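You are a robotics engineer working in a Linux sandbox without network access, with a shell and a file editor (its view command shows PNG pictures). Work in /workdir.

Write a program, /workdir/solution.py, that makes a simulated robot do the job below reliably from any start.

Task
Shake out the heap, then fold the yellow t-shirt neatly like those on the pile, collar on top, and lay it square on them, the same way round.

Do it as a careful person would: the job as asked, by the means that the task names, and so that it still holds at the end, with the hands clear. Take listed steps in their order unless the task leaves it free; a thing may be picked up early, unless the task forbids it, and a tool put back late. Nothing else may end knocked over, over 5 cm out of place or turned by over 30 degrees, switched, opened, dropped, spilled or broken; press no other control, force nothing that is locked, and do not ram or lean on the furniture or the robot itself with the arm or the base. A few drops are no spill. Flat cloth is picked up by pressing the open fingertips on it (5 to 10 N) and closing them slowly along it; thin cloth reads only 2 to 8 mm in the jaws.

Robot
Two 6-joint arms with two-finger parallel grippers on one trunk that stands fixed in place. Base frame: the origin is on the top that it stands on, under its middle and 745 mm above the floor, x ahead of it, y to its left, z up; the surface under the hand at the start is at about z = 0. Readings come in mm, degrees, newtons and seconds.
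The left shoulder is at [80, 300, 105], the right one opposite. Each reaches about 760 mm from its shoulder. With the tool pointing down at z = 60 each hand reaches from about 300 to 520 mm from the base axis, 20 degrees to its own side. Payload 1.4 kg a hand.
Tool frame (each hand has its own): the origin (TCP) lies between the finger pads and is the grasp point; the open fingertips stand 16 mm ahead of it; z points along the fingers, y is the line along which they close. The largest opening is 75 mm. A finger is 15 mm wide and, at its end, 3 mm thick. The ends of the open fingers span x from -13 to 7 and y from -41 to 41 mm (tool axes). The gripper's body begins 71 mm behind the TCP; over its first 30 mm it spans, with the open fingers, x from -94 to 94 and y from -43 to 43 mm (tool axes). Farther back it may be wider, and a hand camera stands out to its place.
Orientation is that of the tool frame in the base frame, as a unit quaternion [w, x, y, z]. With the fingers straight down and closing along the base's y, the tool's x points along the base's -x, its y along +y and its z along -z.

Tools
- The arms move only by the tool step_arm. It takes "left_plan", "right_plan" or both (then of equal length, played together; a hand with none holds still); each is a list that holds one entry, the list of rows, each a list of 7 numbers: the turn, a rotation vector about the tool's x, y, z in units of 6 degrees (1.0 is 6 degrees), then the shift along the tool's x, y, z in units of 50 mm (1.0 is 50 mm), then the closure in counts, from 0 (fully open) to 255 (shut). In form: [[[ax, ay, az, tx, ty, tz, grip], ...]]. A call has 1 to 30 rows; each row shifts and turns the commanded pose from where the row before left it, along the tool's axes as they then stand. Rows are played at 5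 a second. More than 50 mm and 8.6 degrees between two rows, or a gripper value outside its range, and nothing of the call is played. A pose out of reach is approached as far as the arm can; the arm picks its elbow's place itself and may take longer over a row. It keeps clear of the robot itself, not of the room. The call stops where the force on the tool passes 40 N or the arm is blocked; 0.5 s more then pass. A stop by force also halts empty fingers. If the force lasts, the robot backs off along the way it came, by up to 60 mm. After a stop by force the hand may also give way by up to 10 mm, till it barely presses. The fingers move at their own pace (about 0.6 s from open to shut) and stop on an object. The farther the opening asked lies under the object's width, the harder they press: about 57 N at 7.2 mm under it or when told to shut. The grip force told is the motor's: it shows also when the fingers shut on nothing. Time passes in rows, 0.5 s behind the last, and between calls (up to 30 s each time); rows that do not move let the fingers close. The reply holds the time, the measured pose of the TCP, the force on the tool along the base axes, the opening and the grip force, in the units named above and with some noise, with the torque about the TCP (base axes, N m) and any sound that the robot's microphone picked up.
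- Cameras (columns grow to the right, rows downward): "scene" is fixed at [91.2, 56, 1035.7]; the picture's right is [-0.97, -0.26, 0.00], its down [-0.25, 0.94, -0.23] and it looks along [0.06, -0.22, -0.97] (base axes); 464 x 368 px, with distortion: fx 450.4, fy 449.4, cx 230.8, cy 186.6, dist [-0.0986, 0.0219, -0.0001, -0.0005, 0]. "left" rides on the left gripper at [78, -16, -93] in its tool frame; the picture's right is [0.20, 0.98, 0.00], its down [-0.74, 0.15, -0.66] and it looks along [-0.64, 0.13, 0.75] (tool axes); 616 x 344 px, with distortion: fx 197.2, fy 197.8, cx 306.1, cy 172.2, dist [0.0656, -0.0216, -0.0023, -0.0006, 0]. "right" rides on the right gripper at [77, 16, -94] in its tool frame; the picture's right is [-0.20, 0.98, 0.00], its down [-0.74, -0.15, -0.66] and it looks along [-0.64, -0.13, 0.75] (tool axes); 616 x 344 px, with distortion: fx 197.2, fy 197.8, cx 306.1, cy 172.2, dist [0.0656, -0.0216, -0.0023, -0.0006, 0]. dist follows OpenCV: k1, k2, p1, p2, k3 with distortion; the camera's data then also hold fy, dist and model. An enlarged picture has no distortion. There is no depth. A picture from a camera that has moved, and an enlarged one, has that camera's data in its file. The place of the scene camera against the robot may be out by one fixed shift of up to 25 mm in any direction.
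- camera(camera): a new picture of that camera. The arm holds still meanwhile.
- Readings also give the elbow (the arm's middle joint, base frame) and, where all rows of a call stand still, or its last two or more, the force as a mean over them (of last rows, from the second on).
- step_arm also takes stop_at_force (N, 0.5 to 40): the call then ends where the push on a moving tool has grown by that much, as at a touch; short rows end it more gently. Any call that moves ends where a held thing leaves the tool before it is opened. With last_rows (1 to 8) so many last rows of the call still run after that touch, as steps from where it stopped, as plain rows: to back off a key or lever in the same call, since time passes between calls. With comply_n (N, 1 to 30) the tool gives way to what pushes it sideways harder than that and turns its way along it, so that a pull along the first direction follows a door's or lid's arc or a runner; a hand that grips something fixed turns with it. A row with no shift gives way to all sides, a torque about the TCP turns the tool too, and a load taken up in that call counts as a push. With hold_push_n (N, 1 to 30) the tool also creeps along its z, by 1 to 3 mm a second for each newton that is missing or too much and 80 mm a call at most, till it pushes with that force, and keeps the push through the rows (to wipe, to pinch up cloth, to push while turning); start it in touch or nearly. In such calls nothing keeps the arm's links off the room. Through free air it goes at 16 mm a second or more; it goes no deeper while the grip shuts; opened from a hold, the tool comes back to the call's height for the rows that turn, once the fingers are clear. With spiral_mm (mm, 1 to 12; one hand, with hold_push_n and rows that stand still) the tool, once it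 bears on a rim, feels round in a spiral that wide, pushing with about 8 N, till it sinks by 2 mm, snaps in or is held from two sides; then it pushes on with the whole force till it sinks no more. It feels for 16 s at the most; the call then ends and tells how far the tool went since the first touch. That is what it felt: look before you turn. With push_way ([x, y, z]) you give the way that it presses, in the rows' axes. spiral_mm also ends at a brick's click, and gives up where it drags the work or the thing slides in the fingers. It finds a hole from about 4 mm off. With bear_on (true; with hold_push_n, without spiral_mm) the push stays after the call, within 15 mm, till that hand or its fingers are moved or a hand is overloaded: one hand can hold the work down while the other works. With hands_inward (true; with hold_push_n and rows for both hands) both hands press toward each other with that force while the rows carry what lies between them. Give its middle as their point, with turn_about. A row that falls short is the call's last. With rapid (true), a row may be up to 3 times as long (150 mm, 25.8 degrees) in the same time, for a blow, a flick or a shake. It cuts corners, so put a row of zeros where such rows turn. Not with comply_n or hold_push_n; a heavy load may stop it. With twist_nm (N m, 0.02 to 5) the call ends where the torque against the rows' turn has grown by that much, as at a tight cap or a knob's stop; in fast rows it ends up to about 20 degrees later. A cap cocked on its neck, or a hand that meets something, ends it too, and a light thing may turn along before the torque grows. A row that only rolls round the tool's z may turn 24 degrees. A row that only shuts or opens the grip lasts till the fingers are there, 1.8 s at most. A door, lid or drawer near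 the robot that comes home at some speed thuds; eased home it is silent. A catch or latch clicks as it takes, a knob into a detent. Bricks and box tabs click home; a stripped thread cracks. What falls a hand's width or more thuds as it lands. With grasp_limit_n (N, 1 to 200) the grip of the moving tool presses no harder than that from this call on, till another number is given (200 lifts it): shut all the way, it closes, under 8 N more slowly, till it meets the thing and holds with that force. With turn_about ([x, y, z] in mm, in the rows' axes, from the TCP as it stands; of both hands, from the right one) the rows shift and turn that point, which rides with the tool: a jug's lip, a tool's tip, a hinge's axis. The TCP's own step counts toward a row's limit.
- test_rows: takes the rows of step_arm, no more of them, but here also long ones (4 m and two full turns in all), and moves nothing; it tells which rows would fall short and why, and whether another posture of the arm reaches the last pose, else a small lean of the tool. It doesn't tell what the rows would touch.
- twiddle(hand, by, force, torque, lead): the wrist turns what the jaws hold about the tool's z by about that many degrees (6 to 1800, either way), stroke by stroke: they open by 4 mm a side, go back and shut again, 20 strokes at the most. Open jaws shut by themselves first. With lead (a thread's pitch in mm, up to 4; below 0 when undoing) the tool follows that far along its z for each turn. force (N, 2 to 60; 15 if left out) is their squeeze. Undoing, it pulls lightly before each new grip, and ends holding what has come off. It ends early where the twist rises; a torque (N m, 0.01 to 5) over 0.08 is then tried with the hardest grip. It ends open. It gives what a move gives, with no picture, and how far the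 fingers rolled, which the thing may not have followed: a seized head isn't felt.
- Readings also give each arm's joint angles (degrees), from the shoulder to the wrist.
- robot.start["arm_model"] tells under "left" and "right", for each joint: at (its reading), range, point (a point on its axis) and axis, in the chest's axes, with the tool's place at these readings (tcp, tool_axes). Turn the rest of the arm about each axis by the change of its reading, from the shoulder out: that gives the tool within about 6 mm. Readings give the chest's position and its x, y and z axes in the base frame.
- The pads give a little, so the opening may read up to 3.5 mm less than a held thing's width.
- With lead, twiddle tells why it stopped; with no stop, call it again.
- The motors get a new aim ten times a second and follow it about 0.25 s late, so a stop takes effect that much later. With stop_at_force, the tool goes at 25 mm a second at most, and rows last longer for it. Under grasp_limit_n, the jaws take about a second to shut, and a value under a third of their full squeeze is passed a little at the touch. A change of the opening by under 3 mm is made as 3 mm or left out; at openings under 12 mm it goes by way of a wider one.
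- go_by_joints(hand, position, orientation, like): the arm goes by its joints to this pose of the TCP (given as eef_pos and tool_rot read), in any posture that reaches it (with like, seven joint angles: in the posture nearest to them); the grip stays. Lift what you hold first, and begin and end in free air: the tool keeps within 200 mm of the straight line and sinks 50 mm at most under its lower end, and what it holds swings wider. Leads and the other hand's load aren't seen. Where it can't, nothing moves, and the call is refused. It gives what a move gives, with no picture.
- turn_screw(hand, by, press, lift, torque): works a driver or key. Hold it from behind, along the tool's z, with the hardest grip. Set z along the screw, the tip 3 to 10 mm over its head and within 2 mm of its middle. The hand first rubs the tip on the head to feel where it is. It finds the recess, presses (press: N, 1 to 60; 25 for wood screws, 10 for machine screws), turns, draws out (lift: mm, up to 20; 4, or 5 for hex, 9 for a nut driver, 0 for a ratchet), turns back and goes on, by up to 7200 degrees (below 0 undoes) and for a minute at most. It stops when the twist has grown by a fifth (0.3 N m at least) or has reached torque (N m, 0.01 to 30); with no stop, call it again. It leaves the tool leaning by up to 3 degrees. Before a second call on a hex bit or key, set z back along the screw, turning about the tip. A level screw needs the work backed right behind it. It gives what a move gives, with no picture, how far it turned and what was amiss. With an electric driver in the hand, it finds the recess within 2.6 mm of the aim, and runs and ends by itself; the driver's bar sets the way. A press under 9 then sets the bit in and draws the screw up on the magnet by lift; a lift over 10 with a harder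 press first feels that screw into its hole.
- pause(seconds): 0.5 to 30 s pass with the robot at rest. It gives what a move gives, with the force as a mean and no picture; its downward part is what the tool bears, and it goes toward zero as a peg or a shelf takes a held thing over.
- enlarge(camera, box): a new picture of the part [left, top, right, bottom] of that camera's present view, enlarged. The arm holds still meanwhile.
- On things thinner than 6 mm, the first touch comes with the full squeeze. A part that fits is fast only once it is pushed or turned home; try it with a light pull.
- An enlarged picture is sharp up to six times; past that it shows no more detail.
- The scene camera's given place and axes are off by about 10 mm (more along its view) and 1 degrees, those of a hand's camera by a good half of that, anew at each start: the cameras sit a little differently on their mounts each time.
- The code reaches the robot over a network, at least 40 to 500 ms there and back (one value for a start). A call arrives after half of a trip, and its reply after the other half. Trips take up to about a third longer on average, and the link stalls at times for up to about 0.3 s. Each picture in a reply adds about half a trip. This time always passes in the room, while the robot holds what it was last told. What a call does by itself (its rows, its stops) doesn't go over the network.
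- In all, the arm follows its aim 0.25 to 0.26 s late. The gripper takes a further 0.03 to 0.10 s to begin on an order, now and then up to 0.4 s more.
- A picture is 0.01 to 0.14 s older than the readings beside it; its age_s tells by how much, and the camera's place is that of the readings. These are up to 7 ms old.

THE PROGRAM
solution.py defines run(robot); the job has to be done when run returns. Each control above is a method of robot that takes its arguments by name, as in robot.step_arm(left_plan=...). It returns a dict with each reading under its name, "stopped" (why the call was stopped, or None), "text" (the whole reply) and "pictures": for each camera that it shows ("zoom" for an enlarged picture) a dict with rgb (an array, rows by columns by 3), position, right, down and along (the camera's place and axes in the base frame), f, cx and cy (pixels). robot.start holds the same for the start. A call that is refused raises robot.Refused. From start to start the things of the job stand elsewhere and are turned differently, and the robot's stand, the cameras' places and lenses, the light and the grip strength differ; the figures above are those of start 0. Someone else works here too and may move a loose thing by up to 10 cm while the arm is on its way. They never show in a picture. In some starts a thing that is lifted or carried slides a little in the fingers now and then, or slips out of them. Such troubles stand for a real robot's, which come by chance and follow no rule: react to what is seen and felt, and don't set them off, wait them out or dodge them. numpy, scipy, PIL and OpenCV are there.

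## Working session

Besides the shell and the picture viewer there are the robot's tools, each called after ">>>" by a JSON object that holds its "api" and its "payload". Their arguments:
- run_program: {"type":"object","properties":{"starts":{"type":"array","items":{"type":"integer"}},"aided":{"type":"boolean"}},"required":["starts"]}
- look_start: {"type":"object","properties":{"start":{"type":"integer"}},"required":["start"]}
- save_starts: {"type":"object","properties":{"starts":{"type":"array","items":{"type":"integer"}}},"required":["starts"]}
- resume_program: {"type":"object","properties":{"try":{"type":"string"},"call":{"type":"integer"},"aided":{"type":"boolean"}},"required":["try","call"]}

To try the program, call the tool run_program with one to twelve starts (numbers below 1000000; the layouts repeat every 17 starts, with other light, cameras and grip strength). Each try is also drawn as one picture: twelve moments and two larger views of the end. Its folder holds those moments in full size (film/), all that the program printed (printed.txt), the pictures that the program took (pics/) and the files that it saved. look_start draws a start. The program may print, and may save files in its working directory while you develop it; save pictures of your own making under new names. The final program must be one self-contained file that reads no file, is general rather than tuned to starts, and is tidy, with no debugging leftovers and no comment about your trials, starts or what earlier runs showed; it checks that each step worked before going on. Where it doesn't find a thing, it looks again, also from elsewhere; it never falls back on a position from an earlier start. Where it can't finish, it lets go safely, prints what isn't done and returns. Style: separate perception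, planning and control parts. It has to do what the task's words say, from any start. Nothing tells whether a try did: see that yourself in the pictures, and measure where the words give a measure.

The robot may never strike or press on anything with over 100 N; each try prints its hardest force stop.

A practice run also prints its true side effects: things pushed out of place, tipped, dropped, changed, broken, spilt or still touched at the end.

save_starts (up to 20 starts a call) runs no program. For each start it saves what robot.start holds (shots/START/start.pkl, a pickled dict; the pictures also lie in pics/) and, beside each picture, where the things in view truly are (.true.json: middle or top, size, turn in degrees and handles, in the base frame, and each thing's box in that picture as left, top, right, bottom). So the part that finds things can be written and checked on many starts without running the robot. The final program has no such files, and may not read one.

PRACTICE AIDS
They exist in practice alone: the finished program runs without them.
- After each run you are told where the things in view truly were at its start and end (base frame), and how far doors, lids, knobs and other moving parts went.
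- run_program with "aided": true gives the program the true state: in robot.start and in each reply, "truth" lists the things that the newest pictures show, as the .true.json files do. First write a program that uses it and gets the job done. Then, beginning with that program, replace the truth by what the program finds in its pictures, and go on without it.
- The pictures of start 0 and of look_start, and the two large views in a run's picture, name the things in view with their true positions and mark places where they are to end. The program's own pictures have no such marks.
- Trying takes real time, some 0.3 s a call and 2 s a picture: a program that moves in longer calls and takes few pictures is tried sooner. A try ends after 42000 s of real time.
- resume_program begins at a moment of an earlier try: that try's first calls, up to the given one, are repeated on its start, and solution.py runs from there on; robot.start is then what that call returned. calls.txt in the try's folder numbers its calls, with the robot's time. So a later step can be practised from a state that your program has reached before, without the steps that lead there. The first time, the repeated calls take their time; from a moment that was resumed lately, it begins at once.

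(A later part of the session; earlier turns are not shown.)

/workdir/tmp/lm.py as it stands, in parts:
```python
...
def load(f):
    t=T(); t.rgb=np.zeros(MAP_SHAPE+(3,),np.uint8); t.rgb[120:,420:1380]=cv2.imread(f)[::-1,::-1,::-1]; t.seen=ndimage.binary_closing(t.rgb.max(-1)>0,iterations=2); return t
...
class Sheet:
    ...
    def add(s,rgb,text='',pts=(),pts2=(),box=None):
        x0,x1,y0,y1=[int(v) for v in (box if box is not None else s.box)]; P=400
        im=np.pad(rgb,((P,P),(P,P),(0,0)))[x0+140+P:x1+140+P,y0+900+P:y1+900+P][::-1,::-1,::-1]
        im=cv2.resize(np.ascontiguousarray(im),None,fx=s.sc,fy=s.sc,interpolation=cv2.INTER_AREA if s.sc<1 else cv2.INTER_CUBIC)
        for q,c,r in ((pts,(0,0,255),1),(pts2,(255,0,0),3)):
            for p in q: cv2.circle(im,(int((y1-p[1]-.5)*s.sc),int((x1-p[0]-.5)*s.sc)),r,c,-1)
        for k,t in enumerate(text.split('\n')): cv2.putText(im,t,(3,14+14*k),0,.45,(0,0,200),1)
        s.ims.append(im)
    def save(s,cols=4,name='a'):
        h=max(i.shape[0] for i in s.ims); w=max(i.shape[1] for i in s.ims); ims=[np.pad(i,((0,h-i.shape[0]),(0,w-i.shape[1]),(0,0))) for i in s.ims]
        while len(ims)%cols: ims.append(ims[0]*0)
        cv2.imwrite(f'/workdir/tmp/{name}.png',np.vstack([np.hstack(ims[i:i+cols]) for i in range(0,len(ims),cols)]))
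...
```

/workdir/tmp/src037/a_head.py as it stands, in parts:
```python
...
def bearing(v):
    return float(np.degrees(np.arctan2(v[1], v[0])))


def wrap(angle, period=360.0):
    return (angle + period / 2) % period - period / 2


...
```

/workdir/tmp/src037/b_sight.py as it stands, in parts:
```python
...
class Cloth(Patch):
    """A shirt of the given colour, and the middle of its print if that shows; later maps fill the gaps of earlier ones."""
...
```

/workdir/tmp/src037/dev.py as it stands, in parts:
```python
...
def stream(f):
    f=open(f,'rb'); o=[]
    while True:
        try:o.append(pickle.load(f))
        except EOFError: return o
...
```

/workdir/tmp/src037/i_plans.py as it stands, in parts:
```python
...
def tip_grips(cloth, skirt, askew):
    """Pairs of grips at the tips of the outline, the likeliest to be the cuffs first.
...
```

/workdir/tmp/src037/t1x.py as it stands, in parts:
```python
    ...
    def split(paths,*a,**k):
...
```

```bash
cd /workdir/tmp; for s in 154 156 157 158 159 167; do echo == $s; grep -E "^# (back|down|pushed|margins)|NoWay: no way to push" ../runs/037_start$s/log.txt | cut -c1-260; done; grep -m2 "^# pile \[" ../runs/037_start154/log.txt | cut -c1-250
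```

```text
== 154
# margins [11.3 -3.4  1.8  6.2] [297.2  17.9] [('t-s', 405.0, -267.0, 97.0), ('pin', 386.0, -262.0, 96.0), ('gre', 373.0, -271.0, 93.0), ('oar', 380.0, -268.0, 95.0)]
# down [ 371.9 -115.3    1.2] [0.  0.  1.1]
# pushed [ 356.7 -325.6   -0.5] [ 357.7 -331.5    0.4] [ 18.6   3.9 -22.9] [ 19.1   4.1 -24. ] [2.  3.3 0.3]
# back [ 387.3 -429.2] -161 -> [ 396.4 -422.6] -160 0.99 [('t-s', 415.0, -425.0, 97.0), ('pin', 396.0, -425.0, 108.0), ('gre', 387.0, -436.0, 106.0), ('oar', 392.0, -432.0, 107.0)]
# down [ 388.6 -271.8    0.9] [-0.5  0.9  1.2]
# pushed [ 394.4 -482.7    6. ] [ 397.3 -487.1    0.4] [ 18.8   3.8 -23.5] [ 19.1   4.1 -24. ] [-2.9  2.2  0.2]
# back [ 389.1 -597.9] -161 -> [ 410.5 -573.2] -157 1.0 [('t-s', 424.0, -574.0, 97.0), ('pin', 405.0, -574.0, 111.0), ('gre', 396.0, -579.0, 109.0), ('oar', 396.0, -505.0, 106.0)]
a_head.NoWay: no way to push the pile
== 156
# margins [-0.5 26.1  7.9  6.2] [313.3   4.1] [('t-s', 406.0, 127.0, 86.0), ('pin', 410.0, 132.0, -92.0), ('gre', 419.0, 134.0, -94.0), ('oar', 414.0, 138.0, -93.0)]
# margins [  7.9  20.3   3.3 -15.6] [292.7   7.2] [('t-s', 387.0, 141.0, 107.0), ('pin', 408.0, 165.0, -95.0), ('gre', 417.0, 164.0, -97.0), ('oar', 412.0, 170.0, -96.0)]
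# down [471.6  -7.6  25.2] [ 0.4 -0.4  0.9]
# pushed [451.2 141.3  -2. ] [414.3 187.5   1.1] [ 3.  21.  12.4] [-2.5 13.  23.5] [ 3.5 -8.4  4.8]
# back [366.8 291.7] -2 -> [376.  243.4] 7 1.0 [('t-s', 354.0, 218.0, 108.0), ('pin', 370.0, 246.0, -82.0), ('gre', 381.0, 256.0, -85.0), ('oar', 373.0, 252.0, -83.0)]
# down [420.9 103.    3.7] [-1.3  0.1  0.7]
# pushed [334.7 281.1   1.5] [334.1 288.6   0.4] [-1.7  4.9 23. ] [-2.5  5.  23.8] [ 2.2 -3.7  0.9]
# back [310.5 391.7] -2 -> [330.3 390.7] 6 0.87 [('t-s', 312.0, 360.0, 107.0), ('pin', 331.0, 386.0, -90.0), ('gre', 341.0, 389.0, -93.0), ('oar', 335.0, 392.0, -92.0)]
# down [380.4 249.9   2.5] [0.1 0.6 1.1]
# pushed [287.3 431.2   7.5] [286.6 436.6   0.4] [-2.2  5.1 23.2] [-2.5  5.  23.8] [ 2.1 -1.2  0. ]
# back [255. 540.] -2 -> [295.7 531.7] -4 1.0 [('t-s', 267.0, 507.0, 107.0), ('pin', 288.0, 532.0, -93.0), ('gre', 297.0, 532.0, -96.0), ('oar', 292.0, 537.0, -95.0)]
# down [465.9 524.9   7.3] [-2.2 -0.8  7. ]
# pushed [327.9 533.2   4.2] [322.4 534.4   2.5] [-92.5 -21.7  29.1] [-92.5 -22.8  29. ] [ 3.6 -0.8 -0.6]
# back [195.4 535.8] -2 -> [192.2 541. ] -4 1.0 [('t-s', 163.0, 516.0, 107.0), ('pin', 184.0, 540.0, -94.0), ('gre', 193.0, 540.0, -97.0), ('oar', 188.0, 546.0, -95.0)]
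# down [362.2 540.2   1.6] [1.2 0.5 3.3]
# pushed [237.8 545.1   1.3] [222.4 546.6   1.1] [ 88.6 -20.5  13.3] [ 87.5 -23.5  13. ] [ 7.7 -0.2  7.7]
# back [ 95. 540.] -2 -> [ 95.1 547. ] -1 0.95 [('t-s', 74.0, 518.0, 106.0), ('pin', 95.0, 543.0, -93.0), ('gre', 105.0, 543.0, -96.0), ('oar', 99.0, 549.0, -94.0)]
== 157
# margins [ 6.4 22.7  1.8  7.5] [314.3   0.1] [('t-s', 395.0, 150.0, 85.0), ('pin', 399.0, 156.0, -91.0), ('gre', 407.0, 159.0, -93.0), ('oar', 402.0, 162.0, -92.0)]
# down [452.5   0.6   2.9] [-1.  -0.1  1.5]
# pushed [399.1 182.   -1.9] [396.2 187.    1.1] [-3.  13.9 22.2] [-3.5 13.5 23.2] [ 2.2 -4.7  1. ]
# back [354.6 291.8] -4 -> [380.1 286.2] -5 1.0 [('t-s', 358.0, 290.0, 85.0), ('pin', 363.0, 296.0, -93.0), ('gre', 371.0, 297.0, -95.0), ('oar', 366.0, 302.0, -94.0)]
# down [417.7 135.7   1.9] [0.1 1.1 1.8]
# pushed [372.3 331.7   5.2] [369.7 338.7   0.4] [-3.4 -2.3 23.2] [-3.5 -2.5 24.2] [ 3.5 -2.7  2.1]
# back [324.1 443.7] -4 -> [349.5 423.7] -1 1.0 [('t-s', 322.0, 427.0, 86.0), ('pin', 327.0, 433.0, -88.0), ('gre', 339.0, 429.0, -92.0), ('oar', 337.0, 420.0, -91.0)]
# down [394.8 278.3  -1. ] [ 0.4 -0.6 -0.7]
# pushed [348.  412.2  -1.4] [347.5 417.5   0.4] [-3.1 -2.4 23.4] [-3.5 -2.5 24.2] [ 2.5 -1.3  0.3]
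# back [305.9 522.2] -4 -> [318.7 528.9] -2 1.0 [('t-s', 290.0, 534.0, 86.0), ('pin', 295.0, 540.0, -88.0), ('gre', 307.0, 537.0, -92.0), ('oar', 305.0, 528.0, -91.0)]
# down [486.2 496.7   1.5] [-2.7 -1.3  1. ]
# pushed [340.9 521.2  -3.8] [330.3 519.    0.4] [87.5 -6.9  4.6] [86.5 -9.7  4.6] [ 0.3 -1.  -0.7]
# back [205.3 554.8] -4 -> [179.8 564.7] 0 0.98 [('t-s', 168.0, 557.0, 85.0), ('pin', 173.0, 562.0, -89.0), ('gre', 185.0, 557.0, -93.0), ('oar', 183.0, 550.0, -93.0)]
# down [349.3 534.    2.9] [-0.3  0.2  1.2]
# pushed [226.1 543.8  -0. ] [217.  544.9   1.1] [ 87.7 -21.8  13.5] [ 86.5 -23.2  13.5] [5.6 0.1 3.4]
# back [ 91.9 580.6] -4 -> [ 90.6 568.4] -1 0.95 [('t-s', 55.0, 563.0, 85.0), ('pin', 61.0, 569.0, -90.0), ('gre', 72.0, 563.0, -94.0), ('oar', 70.0, 556.0, -93.0)]
== 158
# margins [12.  20.3  6.2 12.3] [295.4  13.1] [('t-s', 378.0, -256.0, 92.0), ('pin', 361.0, -251.0, 87.0), ('gre', 351.0, -252.0, 85.0), ('oar', 356.0, -256.0, 86.0)]
# margins [ 9.1 11.4 -3.  -1.7] [290.    6.6] [('t-s', 388.0, -262.0, 97.0), ('pin', 367.0, -258.0, 85.0), ('gre', 356.0, -257.0, 83.0), ('oar', 361.0, -263.0, 84.0)]
# down [ 389.8 -109.3    4.6] [-0.5 -0.5  1. ]
# pushed [ 355.4 -264.     3.6] [ 351.3 -270.3    0.4] [ -2.9  -4.1 -23.2] [ -2.1  -4.9 -23.8] [-1.5  1.3  2. ]
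# back [ 331.5 -371.6] 178 -> [ 342.1 -362.3] 176 0.96 [('t-s', 367.0, -372.0, 97.0), ('pin', 346.0, -367.0, 86.0), ('gre', 336.0, -368.0, 83.0), ('oar', 340.0, -373.0, 85.0)]
# down [ 375.5 -218.7    2.9] [-0.3  0.   1. ]
# pushed [ 332.  -382.9   -3. ] [ 329.8 -388.6    0.4] [ -2.9   3.5 -22.8] [ -2.1   3.1 -24.1] [4.2 3.6 4.3]
# back [ 302.  -489.7] 178 -> [ 316.  -483.5] 176 0.97 [('t-s', 342.0, -492.0, 97.0), ('pin', 321.0, -488.0, 88.0), ('gre', 311.0, -490.0, 85.0), ('oar', 315.0, -494.0, 87.0)]
== 159
# margins [ 6.3  3.6  3.4 12.8] [298.2  17.3] [('t-s', 413.0, 160.0, 89.0), ('pin', 428.0, 148.0, -76.0), ('gre', 436.0, 160.0, -78.0), ('oar', 430.0, 154.0, -76.0)]
# down [507.5  32.5   7.5] [ 1.7 -3.6  8. ]
# pushed [435.8 226.9   6.9] [434.2 227.9   2.5] [-148.1   12.6   35.3] [-148.    11.    35.2] [ 3.  -3.5  3.3]
# back [346.2 293.2] 32 -> [362.6 286. ] 28 1.0 [('t-s', 349.0, 289.0, 88.0), ('pin', 366.0, 280.0, -64.0), ('gre', 371.0, 281.0, -63.0), ('oar', 381.0, 265.0, -66.0)]
# down [442.5 164.5   4.2] [-0.3  0.2  0.9]
# pushed [342.  341.5   1.3] [337.  345.5   0.4] [32.5 -8.5 22.1] [32.  -9.3 22.5] [ 2.9 -1.4  1. ]
# back [272.7 425.7] 32 -> [262.8 455.2] 37 0.89 [('t-s', 260.0, 447.0, 87.0), ('pin', 277.0, 439.0, -58.0), ('gre', 281.0, 441.0, -58.0), ('oar', 293.0, 427.0, -60.0)]
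# down [344.4 334.1  -1.4] [-0.5  0.9  1.4]
# pushed [235.5 466.1   4.7] [230.2 474.6   0.4] [ 32.2 -15.4  16.8] [ 32.  -16.1  18.2] [ 4.1 -0.5  0.9]
# back [182.9 565.3] 32 -> [161.9 567.7] 32 0.96 [('t-s', 169.0, 583.0, 87.0), ('pin', 186.0, 574.0, -61.0), ('gre', 190.0, 576.0, -61.0), ('oar', 201.0, 561.0, -63.0)]
== 167
# margins [ 17.1  24.    1.1 -10.4] [308.8 -21.8] [('t-s', 393.0, 144.0, 90.0), ('gre', 404.0, 160.0, -95.0), ('pin', 402.0, 157.0, -92.0), ('oar', 398.0, 165.0, -94.0)]
# down [450.9  10.5   6.2] [0.1 0.  1.4]
# pushed [403.5 191.1   1.4] [402.8 196.2   1.1] [ 1.6 11.8 23.5] [ 0.9 11.6 24.2] [ 1.6 -3.  -1. ]
# back [349.2 297.3] 1 -> [371.3 293.4] 1 1.0 [('t-s', 359.0, 281.0, 90.0), ('pin', 366.0, 294.0, -88.0), ('gre', 368.0, 301.0, -91.0), ('oar', 363.0, 302.0, -90.0)]
# down [427.  150.8   2.1] [0.2 0.6 1.1]
# pushed [355.  327.3   8.8] [353.7 336.1   0.4] [ 1.3 -4.  23.4] [ 0.9 -4.4 23.9] [ 2.7 -1.5  0.6]
# back [300.1 437.3] 1 -> [326.4 416.3] 5 1.0 [('t-s', 310.0, 404.0, 90.0), ('pin', 317.0, 418.0, -84.0), ('gre', 325.0, 419.0, -88.0), ('oar', 327.0, 399.0, -88.0)]
# down [382.8 276.7   1.9] [-0.7  0.   1. ]
# pushed [323.3 396.7  -0. ] [322.1 400.1   0.4] [ 1.2 -4.2 23.1] [ 0.9 -4.4 23.9] [ 3.  -2.8 -0.4]
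# back [276.5 501.4] 1 -> [279.1 529. ] 7 0.98 [('t-s', 272.0, 510.0, 90.0), ('pin', 278.0, 523.0, -83.0), ('gre', 286.0, 526.0, -87.0), ('oar', 288.0, 505.0, -87.0)]
# down [456.5 484.    6.1] [ 0.  -0.1  0.6]
# pushed [288.7 507.1   1.2] [279.6 504.3   1.9] [-88.9 -15.3  19.5] [-89.1 -17.3  19.7] [4.1 0.8 0.4]
# back [151.5 570.3] 1 -> [149.8 544. ] 3 0.99 [('t-s', 132.0, 530.0, 89.0), ('pin', 140.0, 543.0, -87.0), ('gre', 146.0, 542.0, -91.0), ('oar', 148.0, 525.0, -91.0)]
# down [321.2 484.5   2.5] [0.2 0.4 1. ]
# pushed [206.6 508.2   3. ] [201.1 509.3   0.4] [ 91.4 -22.9   4.2] [ 90.9 -24.1   3.6] [2.  0.2 0.7]
# back [ 73.  575.3] 1 -> [ 71.9 556.9] -2 0.98 [('t-s', 54.0, 542.0, 89.0), ('pin', 63.0, 554.0, -91.0), ('gre', 68.0, 550.0, -95.0), ('oar', 69.0, 535.0, -95.0)]
a_head.NoWay: no way to push the pile
# pile [ 376.2 -597.9] -158.4 0.92 35266.0 [289.1  -0.6] [('t-s', 217.0, -106.0, 73.0), ('pin', 385.0, -597.0, 109.0), ('gre', 376.0, -607.0, 106.0), ('oar', 382.0, -603.0, 108.0)]
# pile [ 389.1 -597.9] -160.9 0.93 35194.0 [289.8  -0.2] [('t-s', 430.0, -36.0, 54.0), ('pin', 385.0, -597.0, 109.0), ('gre', 376.0, -607.0, 106.0), ('oar', 382.0, -603.0, 108.0)]
```

```bash
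cd /workdir/tmp; cat > r7.py <<'E'
from lm import *
from i_plans import *
S=Sheet(.62,(100,620,-330,330))
for pat in ('029_*','037_*'):
  for d in sorted(glob.glob('/workdir/runs/'+pat)):
    m=[m for m in stream(d+'/maps.pkl') if m[0][8:-4]=='heap'][0]; t=load(d+'/'+m[0]); c=Cloth([t]); y=[k for k in m[3] if 'yellow' in k['name']][0]
    tips=c.tips(45); cu=np.array(y['own_corners'])[2:,:2]; G=[g.point for g in tip_grips(c,None,False)[0].values()]
    tk=[l for l in open(d+'/log.txt') if l.startswith('# take')][0]; import re; P=[np.array(a.split(','),float)[:2] for a in re.findall(r'array\(\[([^]]*)\]',tk)[:2]]
    print(d[-12:],'tips',' '.join('%.2f%s'%(s,'*' if cdist([p],cu).min()<60 else '') for p,_,s in tips),'| best',cdist(cu,G).min(1).round(),'taken',cdist(cu,P).min(1).round())
    if d[-3:] in('157','140','156','153','162','159'): S.add(t.rgb,d[-12:],[p for p,_,_ in tips]+list(c.outline[::9]),P)
S.save(3)
E
python r7.py
```

```text
029_start136 tips 0.26 0.28 0.29 0.30* 0.31 0.32* 0.33* 0.39 | best [ 8. 37.] taken [10. 33.]
029_start137 tips 0.28 0.30* 0.31* 0.36 0.36* 0.38* 0.38* | best [13. 40.] taken [11. 38.]
029_start138 tips 0.28 0.30* 0.31* 0.31* 0.34 0.35 0.38* 0.38* | best [ 9. 43.] taken [ 6. 41.]
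029_start139 tips 0.28 0.30* 0.32* 0.36* 0.37 0.39 | best [23. 34.] taken [24. 32.]
029_start140 tips 0.29 0.30* 0.31 0.33* 0.34* 0.36 0.40 | best [ 11. 185.] taken [ 16. 178.]
029_start141 tips 0.26 0.28 0.29 0.29* 0.31 0.32* 0.32* 0.40 | best [22. 33.] taken [15. 31.]
029_start142 tips 0.28 0.29* 0.29* 0.31 0.32* 0.32* 0.33 0.41 | best [21. 39.] taken [22. 38.]
029_start143 tips 0.28 0.29* 0.32* 0.33* 0.36 0.36 0.40* | best [ 9. 45.] taken [10. 44.]
029_start145 tips 0.28 0.29* 0.32* 0.33* 0.36* 0.36 0.39* 0.40* | best [15. 40.] taken [19. 39.]
029_start146 tips 0.28 0.29* 0.30 0.32* 0.32 0.33* 0.41 0.43* | best [10. 45.] taken [ 5. 43.]
029_start149 tips 0.28 0.30* 0.30* 0.30* 0.34 0.37 0.38* 0.38* | best [ 9. 47.] taken [ 8. 46.]
029_start150 tips 0.28 0.30* 0.31* 0.33* 0.33* 0.34 0.39* | best [24. 36.] taken [26. 34.]
037_start153 tips 0.28 0.30* 0.31* 0.33* 0.34* 0.34 0.39* | best [17. 38.] taken [13. 37.]
037_start154 tips 0.28 0.30* 0.30* 0.32* 0.35 0.36* 0.38* 0.38* | best [17. 37.] taken [14. 35.]
037_start156 tips 0.27 0.29* 0.32* 0.33* 0.35* 0.35 0.40* | best [ 8. 34.] taken [ 9. 32.]
037_start157 tips 0.29 0.29* 0.32 0.34* 0.37 0.38* 0.41 | best [ 12. 187.] taken [ 16. 178.]
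037_start158 tips 0.28 0.29* 0.33* 0.33* 0.35* 0.36 0.41* | best [20. 36.] taken [16. 35.]
037_start159 tips 0.28 0.30* 0.32* 0.34 0.34* 0.38* 0.39* | best [18. 40.] taken [21. 40.]
037_start160 tips 0.29 0.29* 0.33 0.34* 0.35* 0.36* 0.37 0.41 | best [ 3. 35.] taken [ 4. 35.]
037_start162 tips 0.29 0.29 0.30 0.30 0.33* 0.35 0.35* 0.40 | best [19. 53.] taken [13. 52.]
037_start163 tips 0.26 0.28 0.29* 0.30 0.32 0.33* 0.33* 0.40 | best [ 7. 36.] taken [ 7. 34.]
037_start165 tips 0.28* 0.29 0.29* 0.30 0.32* 0.33 0.33* 0.40 | best [31. 27.] taken [26. 26.]
037_start167 tips 0.27 0.29* 0.33* 0.33* 0.37* 0.37 0.41 | best [ 6. 30.] taken [10. 28.]
037_start169 tips 0.28 0.30* 0.31* 0.33* 0.35 0.35* 0.38* | best [14. 36.] taken [14. 33.]
```

View /workdir/tmp/a.png

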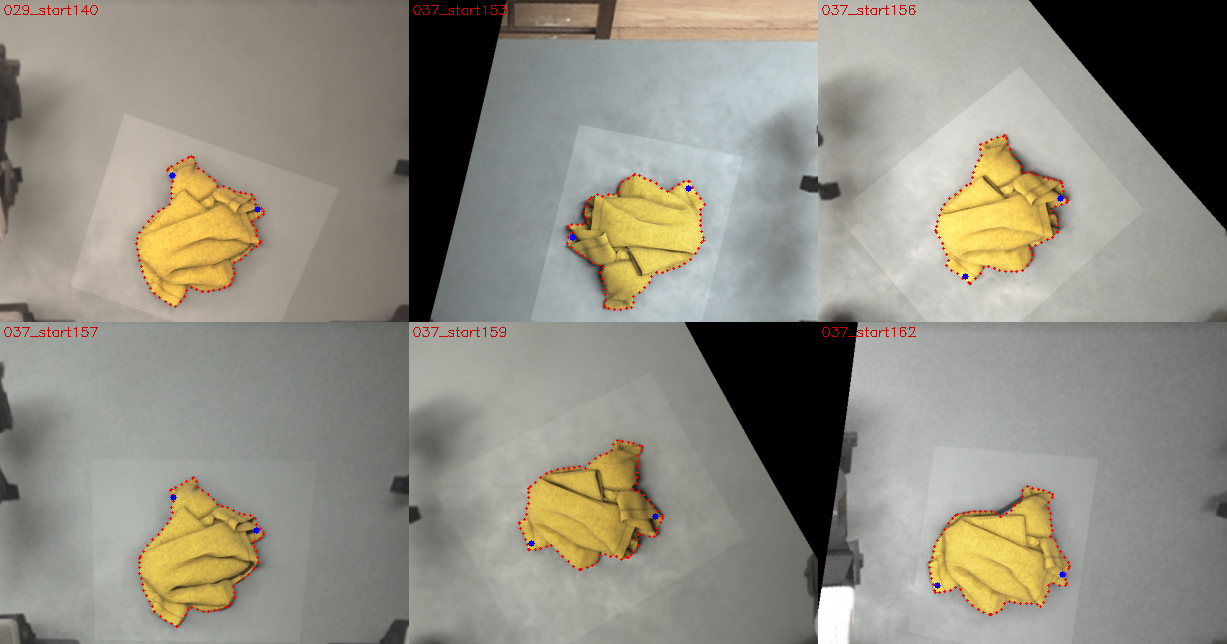

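```bash
cd /workdir/tmp; cat > r7.py <<'E'
from lm import *
from i_plans import *
R=[]
for pat in ('025_*','026_*','027_*','028_*','029_*','037_*'):
  for d in sorted(glob.glob('/workdir/runs/'+pat)):
    try: m=[m for m in stream(d+'/maps.pkl') if m[0][8:-4]=='heap'][0]; t=load(d+'/'+m[0])
    except Exception: continue
    c=Cloth([t]); y=[k for k in m[3] if 'yellow' in k['name']][0]
    R.append((int(d.split('start')[-1]),c.tips(45),c.tips(70),np.array(y['own_corners'])[2:,:2],c.centre,np.array(y['neck'][:2])))
pickle.dump(R,open('heaps.pkl','wb'))
E
python r7.py; cat > r8.py <<'E'
from lm import *
R=pickle.load(open('heaps.pkl','rb'))
for s,tips,t70,cu,c,neck in sorted(R,key=lambda r:(r[0]%17,r[0])):
    sharp=[t for t in tips[:max(sum(sh<0.345 for _,_,sh in tips),2)]]
    o=''
    for k in (0,.3,.4,.5,.7):
        best={True:0,False:0}
        for a,b in itertools.combinations(sharp,2):
            w=a[0]-b[0]; good=bool(cdist(cu,[a[0],b[0]]).min(1).max()<62); best[good]=max(best[good],abs(w[1])+k*np.linalg.norm(w))
        o+=' %4.0f'%(best[True]-best[False])
    print(s%17,s,'cuff line %4.0f'%wrap(bearing(cu[0]-cu[1])-90,180),o,' t70:',' '.join('%.2f%s'%(sh,'*' if cdist([p],cu).min()<62 else 'N' if np.linalg.norm(p-neck)<60 else '') for p,_,sh in t70))
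E
python r8.py
```

```text
0 0 cuff line   11    61   54   51   49   44  t70: 0.23N 0.28* 0.30* 0.33 0.36* 0.39 0.39*
0 0 cuff line   11    61   54   51   49   44  t70: 0.23N 0.28* 0.30* 0.32* 0.33 0.36* 0.39 0.39*
0 136 cuff line   11    33   49   51   48   43  t70: 0.22N 0.30* 0.31* 0.31 0.32 0.37
0 153 cuff line   11    62   55   52   50   45  t70: 0.24N 0.29* 0.30* 0.34 0.38* 0.38*
1 103 cuff line    5    42   42   39   37   31  t70: 0.23N 0.30* 0.30* 0.33 0.34 0.38
1 137 cuff line    5    50   43   40   38   33  t70: 0.24N 0.28* 0.30* 0.35 0.36 0.40*
1 154 cuff line    5    51   44   42   39   35  t70: 0.24N 0.27* 0.30* 0.31* 0.35 0.36* 0.40*
2 2 cuff line    9    30   44   46   44   39  t70: 0.24N 0.31* 0.32 0.33* 0.33* 0.34 0.38
2 2 cuff line    9    30   42   43   40   33  t70: 0.24N 0.31* 0.32 0.32* 0.33* 0.34 0.38
2 138 cuff line    9    42   49   46   44   39  t70: 0.24N 0.27* 0.31* 0.35 0.37* 0.39
3 3 cuff line   30    59   78   84   83   75  t70: 0.24N 0.30* 0.30* 0.34 0.37* 0.39 0.39*
3 3 cuff line   30    59   78   84   83   75  t70: 0.24N 0.30* 0.30* 0.34 0.37* 0.39 0.39*
3 3 cuff line   30    59   78   84   83   76  t70: 0.24N 0.30* 0.30* 0.34 0.37* 0.39 0.39*
3 20 cuff line   30    55   74   80   84   76  t70: 0.24N 0.30* 0.30* 0.35 0.38* 0.39*
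3 105 cuff line   30    16   28   32   36   40  t70: 0.24N 0.30* 0.31* 0.32* 0.34 0.35* 0.38
3 139 cuff line   30    56   85   84   81   76  t70: 0.25N 0.30* 0.31* 0.36 0.37 0.39*
3 156 cuff line   30    57   75   81   82   74  t70: 0.24N 0.29* 0.30* 0.35 0.38* 0.39*
4 4 cuff line   37    29   58   67   77   83  t70: 0.24N 0.29* 0.30* 0.35 0.38 0.38 0.38*
4 4 cuff line   37    29   58   67   77   83  t70: 0.24N 0.29* 0.30* 0.35 0.38 0.39*
4 4 cuff line   37    29   58   67   77   83  t70: 0.24N 0.29* 0.30* 0.35 0.38 0.39*
4 21 cuff line   37    28   47   54   60   73  t70: 0.25N 0.31* 0.32* 0.32* 0.36 0.39* 0.39
4 106 cuff line   37   -11    1    3    5    9  t70: 0.24N 0.30* 0.32* 0.32* 0.35 0.36* 0.38
4 140 cuff line   37   -11    1    3    5    8  t70: 0.25N 0.31* 0.33* 0.33* 0.35 0.36* 0.38
4 157 cuff line   37    -8    5    9   13   22  t70: 0.25N 0.31* 0.32* 0.36 0.38* 0.39
5 5 cuff line    2    43   35   33   30   25  t70: 0.24N 0.30* 0.30* 0.35 0.38* 0.39
5 5 cuff line    2    44   37   34   32   27  t70: 0.24N 0.30* 0.30* 0.35 0.38* 0.39
5 141 cuff line    2    43   35   33   30   25  t70: 0.22N 0.30* 0.30* 0.31 0.32 0.37
5 158 cuff line    2    44   36   33   31   26  t70: 0.24N 0.30* 0.30* 0.35 0.38* 0.39*
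6 6 cuff line   -4    35   27   24   22   17  t70: 0.23N 0.30* 0.30* 0.33 0.33* 0.38
6 6 cuff line   -4    35   27   24   22   16  t70: 0.23N 0.30* 0.30* 0.33 0.33* 0.38
6 6 cuff line   -4    35   27   25   22   17  t70: 0.23N 0.30* 0.30* 0.33 0.33* 0.38
6 23 cuff line   -4    34   26   24   21   16  t70: 0.24N 0.30* 0.31* 0.32* 0.35 0.36* 0.38
6 108 cuff line   -4    35   28   25   23   18  t70: 0.25N 0.31* 0.32* 0.32* 0.36 0.38* 0.38
6 142 cuff line   -4    35   27   25   22   17  t70: 0.23N 0.30* 0.31* 0.33 0.34* 0.38
6 159 cuff line   -4    33   25   23   20   15  t70: 0.23N 0.28* 0.30* 0.34 0.38* 0.38*
7 7 cuff line   27  -165 -227 -248 -270 -314  t70: 0.24N 0.27* 0.30* 0.35 0.37* 0.39
7 7 cuff line   27  -164 -226 -247 -269 -313  t70: 0.24N 0.27* 0.30* 0.31* 0.35 0.37* 0.39
7 7 cuff line   27  -165 -227 -248 -270 -314  t70: 0.24N 0.27* 0.30* 0.31* 0.35 0.37* 0.38
7 24 cuff line   27    23   37   43   49   61  t70: 0.24N 0.26* 0.30* 0.30* 0.35 0.37* 0.38
7 109 cuff line   27    18   32   36   41   50  t70: 0.23N 0.30* 0.30* 0.33 0.34 0.38
7 143 cuff line   27    68   87   83   79   71  t70: 0.24N 0.30* 0.30* 0.35 0.38* 0.39*
7 160 cuff line   27    30   43   47   51   60  t70: 0.25N 0.31* 0.33* 0.33* 0.36 0.37* 0.39
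8 8 cuff line   14    70   63   60   58   53  t70: 0.25N 0.29* 0.31* 0.36 0.37 0.40*
8 8 cuff line   14    70   62   60   57   52  t70: 0.25N 0.29* 0.31* 0.36 0.37 0.40*
9 9 cuff line   -7    26   19   16   14    9  t70: 0.25N 0.28* 0.30* 0.36 0.36 0.40*
9 9 cuff line   -7    26   19   16   14    9  t70: 0.24N 0.28* 0.30* 0.36 0.36 0.40*
9 9 cuff line   -7    26   19   16   14    9  t70: 0.25N 0.29* 0.30* 0.36 0.36 0.40*
9 111 cuff line   -7    26   18   16   13    8  t70: 0.26N 0.31* 0.32* 0.32* 0.37 0.38 0.40*
9 145 cuff line   -7    25   17   15   12    7  t70: 0.24N 0.30* 0.30* 0.35 0.38* 0.39*
9 162 cuff line   -7  -211 -274 -296 -317 -360  t70: 0.24N 0.31* 0.32* 0.33* 0.34 0.34 0.38
10 10 cuff line   13    31   47   53   52   47  t70: 0.23N 0.30* 0.30* 0.33 0.34 0.38
10 10 cuff line   13    68   58   56   53   48  t70: 0.23N 0.30* 0.30* 0.33 0.34* 0.38
10 112 cuff line   13    32   48   54   54   49  t70: 0.23N 0.30* 0.30* 0.33 0.35 0.38
10 146 cuff line   13    32   49   55   56   51  t70: 0.23N 0.29* 0.30* 0.33 0.35 0.38
10 163 cuff line   13    28   41   46   51   46  t70: 0.23N 0.30* 0.31* 0.32 0.32 0.33* 0.38
11 11 cuff line   22    84   74   71   69   64  t70: 0.24N 0.28* 0.31* 0.34 0.38* 0.38*
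11 11 cuff line   22    82   74   72   69   64  t70: 0.24N 0.28* 0.30* 0.34 0.38* 0.38*
12 114 cuff line    1    45   37   35   32   27  t70: 0.24N 0.31* 0.32* 0.32* 0.34 0.35* 0.38
12 165 cuff line    1    44   36   34   31   26  t70: 0.24N 0.31* 0.32* 0.32* 0.33* 0.33 0.38
13 115 cuff line    7    59   49   47   44   39  t70: 0.24N 0.30* 0.30* 0.32* 0.32 0.32* 0.37
13 149 cuff line    7    42   47   45   42   37  t70: 0.25N 0.27* 0.30* 0.31* 0.36 0.36 0.38*
14 14 cuff line   15    71   63   60   58   53  t70: 0.24N 0.29* 0.30* 0.35 0.38* 0.38*
14 14 cuff line   15    71   63   60   58   53  t70: 0.24N 0.29* 0.30* 0.35 0.38* 0.38*
14 14 cuff line   15    71   63   60   58   53  t70: 0.24N 0.29* 0.30* 0.35 0.38* 0.38*
14 116 cuff line   15    71   64   61   59   54  t70: 0.24N 0.27* 0.31* 0.31* 0.35 0.36 0.39*
14 150 cuff line   15    70   62   60   57   52  t70: 0.23N 0.28* 0.30* 0.34 0.37* 0.38*
14 167 cuff line   15    73   63   60   58   53  t70: 0.25N 0.31* 0.32* 0.32* 0.37 0.39* 0.39
15 15 cuff line   31    50   68   74   77   77  t70: 0.23N 0.29* 0.30* 0.34 0.37* 0.39 0.40*
15 117 cuff line   31    13   26   30   35   44  t70: 0.23N 0.29* 0.30* 0.33 0.36 0.39 0.39*
16 16 cuff line   20    25   39   44   50   60  t70: 0.23N 0.30* 0.30* 0.32 0.32 0.38
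16 118 cuff line   20    24   38   43   49   59  t70: 0.23N 0.30* 0.30* 0.31 0.32 0.37
16 169 cuff line   20    80   71   68   66   61  t70: 0.24N 0.28* 0.31* 0.35 0.37* 0.39*
```

```bash
cd /workdir/tmp; python r1.py 029,037 L; grep -l "has been moved" ../runs/0[23]*/log.txt
```

```text
== 029 139 L
rehang   frame v@0    0 v@430    0 u    0 | neck [417.   4.] | edges  145/ -81  155/ -79  165/ -87  246/ -93  188/ -92
side     frame v@0   -2 v@430    1 u   -4 | neck [417.  13.] | edges   78/ -83   83/ -83   86/ -87   87/ -91   87/ -89
half     frame v@0   -1 v@430    2 u   -6 | neck [417.   1.] | edges -999/ 999 -999/ 999   84/ -97   92/-103   94/-105
== 029 140 L
rehang   frame v@0    0 v@430    0 u    0 | neck [409.  14.] | edges  102/ -73  141/ -85  167/ -90  264/ -88  186/ -84
side     frame v@0   -1 v@430  -10 u    3 | neck [415.  21.] | edges   60/ -73   80/ -86   89/ -94   81/ -94   76/ -89
half     frame v@0  -38 v@430   -2 u   -3 | neck [414.  14.] | edges -999/ 999 -999/ 999  115/ -96  121/-100   78/ -98
== 029 142 L
rehang   frame v@0    0 v@430   -0 u    0 | neck [424. -13.] | edges  139/ -83  161/ -78  163/ -82  173/ -87  154/ -93
side     frame v@0   -9 v@430    2 u    2 | neck [424. -12.] | edges   67/ -92   76/ -85   83/ -86   84/ -88   89/ -93
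half     frame v@0  -18 v@430  -10 u   -7 | neck [421. -16.] | edges -999/ 999 -999/ 999   81/-101  100/ -99  106/-103
== 029 143 L
rehang   frame v@0    0 v@430    0 u    0 | neck [427.  20.] | edges  145/ -86  155/ -77  165/ -85  259/ -90  178/ -92
side     frame v@0   -0 v@430    1 u    0 | neck [427.  20.] | edges  145/ -86  155/ -77  165/ -85  259/ -90  177/ -92
side     frame v@0  -12 v@430    3 u   -5 | neck [422.  29.] | edges   65/ -91   74/ -87   82/ -91   84/ -93   87/ -90
half     frame v@0  -10 v@430    2 u   -5 | neck [422.  29.] | edges   67/ -89   78/ -90   83/ -92   85/ -93   87/ -90
half     frame v@0  -33 v@430   11 u   -3 | neck [424.  26.] | edges -999/ 999 -999/ 999   85/ -94   93/ -94   93/ -93
== 029 145 L
rehang   frame v@0    0 v@430    0 u    0 | neck [413.  -4.] | edges  157/ -78  161/ -79  163/ -85  233/ -89  205/ -89
side     frame v@0   -8 v@430    7 u   -1 | neck [416.  12.] | edges   68/ -94   79/ -85   84/ -82   86/ -83   87/ -80
half     frame v@0   -5 v@430    4 u   -7 | neck [410.   8.] | edges -999/ 999 -999/ 999   87/ -93   93/ -91   97/ -87
== 029 146 L
rehang   frame v@0    0 v@430    0 u    0 | neck [423.  16.] | edges  166/ -78  173/ -79  175/ -84  252/ -88  214/ -88
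side     frame v@0  -12 v@430    8 u   -1 | neck [423.  31.] | edges   64/ -89   74/ -84   79/ -81   82/ -80   81/ -79
half     frame v@0   -6 v@430    6 u    4 | neck [423.  30.] | edges   65/ -84   77/ -83   81/ -80   82/ -80   81/ -79
half     frame v@0    7 v@430    4 u    1 | neck [431.  25.] | edges -999/ 999 -999/ 999   86/ -80   91/ -79   88/ -83
== 029 150 L
sidehang frame v@0    0 v@430   -0 u    0 | neck [423.   2.] | edges  151/ -77  155/ -79  159/ -83  238/ -90  179/-106
side     frame v@0   -4 v@430   -3 u   -3 | neck [423.  17.] | edges   73/ -84   77/ -83   80/ -85   81/ -88   84/ -94
half     frame v@0   31 v@430  -13 u    0 | neck [428.   7.] | edges -999/ 999 -999/ 999   94/ -82   98/ -88  100/-100
== 037 156 L
sidehang frame v@0    0 v@430   -0 u    0 | neck [415.  -2.] | edges  141/ -70  148/ -76  156/ -82  246/ -83  184/ -85
side     frame v@0  -12 v@430   11 u   -4 | neck [412.   5.] | edges   63/ -84   77/ -84   88/ -86   92/ -83   95/ -84
half     frame v@0   12 v@430   -5 u    3 | neck [414.  -5.] | edges -999/ 999 -999/ 999   86/ -89   87/ -90   85/ -93
== 037 156 L
rehang   frame v@0    0 v@430   -0 u    0 | neck [410. -30.] | edges  175/ -72  215/ -74  160/ -80  206/ -83  179/ -84
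side     frame v@0  -19 v@430   10 u   -7 | neck [408. -17.] | edges   54/ -75   65/ -89   67/ -79   76/ -78   85/ -75
half     frame v@0  -52 v@430   -2 u  -44 | neck [373. -28.] | edges   31/-123   42/-106   52/ -98   65/ -93   62/ -75
half     frame v@0  -85 v@430   -4 u  -35 | neck [366. -34.] | edges -999/ 999 -999/ 999   49/-111   65/-115   39/ -79
half     frame v@0  -80 v@430   -9 u  -23 | neck [382. -40.] | edges -999/ 999 -999/ 999   43/-115   60/-115   66/ -95
== 037 157 L
rehang   frame v@0    0 v@430   -0 u    0 | neck [413. -16.] | edges  141/ -82  156/ -75  161/ -79  232/ -84  184/ -89
side     frame v@0   -4 v@430    3 u   -2 | neck [411.  -5.] | edges   67/ -91   75/ -82   82/ -79   83/ -79   85/ -83
tuck     frame v@0    7 v@430    0 u   -2 | neck [411.  -5.] | edges   80/ -66   83/ -75   83/ -77   82/ -80   85/ -83
half     frame v@0   23 v@430   -9 u   -5 | neck [413. -10.] | edges -999/ 999 -999/ 999   87/ -82   89/ -85   79/ -94
== 037 159 L
rehang   frame v@0    0 v@430   -0 u    0 | neck [424. -14.] | edges  139/ -72  157/ -75  164/ -83  245/ -96  188/ -99
side     frame v@0  -15 v@430    9 u   -3 | neck [424.   6.] | edges   56/ -91   72/ -85   81/ -81   86/ -86   88/ -84
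half     frame v@0  -17 v@430   17 u   -5 | neck [414.   0.] | edges -999/ 999 -999/ 999   86/ -87   96/ -93   98/ -92
== 037 160 L
sidehang frame v@0    0 v@430    0 u    0 | neck [422.  -9.] | edges  144/ -70  150/ -75  152/ -80  227/ -83  183/ -84
side     frame v@0  -39 v@430    3 u   -3 | neck [424.  -6.] | edges   50/-112   62/-105   73/-100   81/ -98   89/ -95
half     frame v@0  -41 v@430  -14 u   -0 | neck [424. -14.] | edges -999/ 999 -999/ 999   62/-102   79/-108   85/-104
== 037 162 L
rehang   frame v@0    0 v@430   -0 u    0 | neck [412.  -3.] | edges  138/ -84  159/ -76  163/ -80  235/ -88  194/ -97
side     frame v@0   -3 v@430   -7 u   -2 | neck [414.   0.] | edges   63/ -93   72/ -81   78/ -82   79/ -87   76/ -96
tuck     frame v@0   20 v@430  -13 u    3 | neck [413.  -1.] | edges   87/ -51   88/ -68   83/ -78   80/ -87   76/ -96
half     frame v@0   28 v@430   -3 u    6 | neck [414. -10.] | edges -999/ 999 -999/ 999   85/ -71   95/ -89   97/-104
== 037 163 L
sidehang frame v@0    0 v@430   -0 u    0 | neck [420.  -4.] | edges  135/ -77  146/ -74  156/ -81  239/ -85  181/ -87
side     frame v@0  -10 v@430   14 u   -5 | neck [419.  14.] | edges   62/ -91   76/ -78   84/ -77   89/ -74   90/ -73
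half     frame v@0  -38 v@430   -4 u  -40 | neck [382.  -2.] | edges   57/-108   61/-105   67/ -98   71/ -94   71/ -82
half     frame v@0  -26 v@430  -12 u  -49 | neck [378.  -9.] | edges -999/ 999 -999/ 999   74/-103   81/-101   53/ -92
== 037 167 L
rehang   frame v@0    0 v@430   -0 u    0 | neck [404. -19.] | edges  155/ -73  158/ -75  161/ -82  232/ -87  195/ -96
side     frame v@0   -7 v@430    1 u   -7 | neck [405.  -8.] | edges   64/ -88   73/ -84   82/ -83   82/ -80   82/ -87
half     frame v@0   -3 v@430   -2 u   -8 | neck [405.  -8.] | edges -999/ 999 -999/ 999   83/ -88   84/ -88   87/ -93
== 037 169 L
sidehang frame v@0    0 v@430    0 u    0 | neck [422.  -5.] | edges  142/ -79  149/ -72  152/ -79  226/ -82  170/ -86
side     frame v@0  -12 v@430    6 u    1 | neck [421.   3.] | edges   60/-104   73/ -85   81/ -82   84/ -84   89/ -84
tuck     frame v@0   10 v@430   -2 u   -1 | neck [419.   1.] | edges   86/ -65   88/ -74   83/ -80   84/ -84   88/ -86
half     frame v@0   -5 v@430   -3 u   -3 | neck [417.  -8.] | edges -999/ 999 -999/ 999   79/ -87   86/ -90   85/ -94
half     frame v@0    8 v@430   17 u  -13 | neck [407.  12.] | edges -999/ 999 -999/ 999   95/ -68  105/ -75  105/ -76
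../runs/025_start8/log.txt
../runs/026_start8/log.txt
../runs/029_start143/log.txt
```

```bash
cd /workdir/tmp; python q1.py 037 156,157,159,160,162,167,029/145,029/146 0.95
```

```text
(no output)
```

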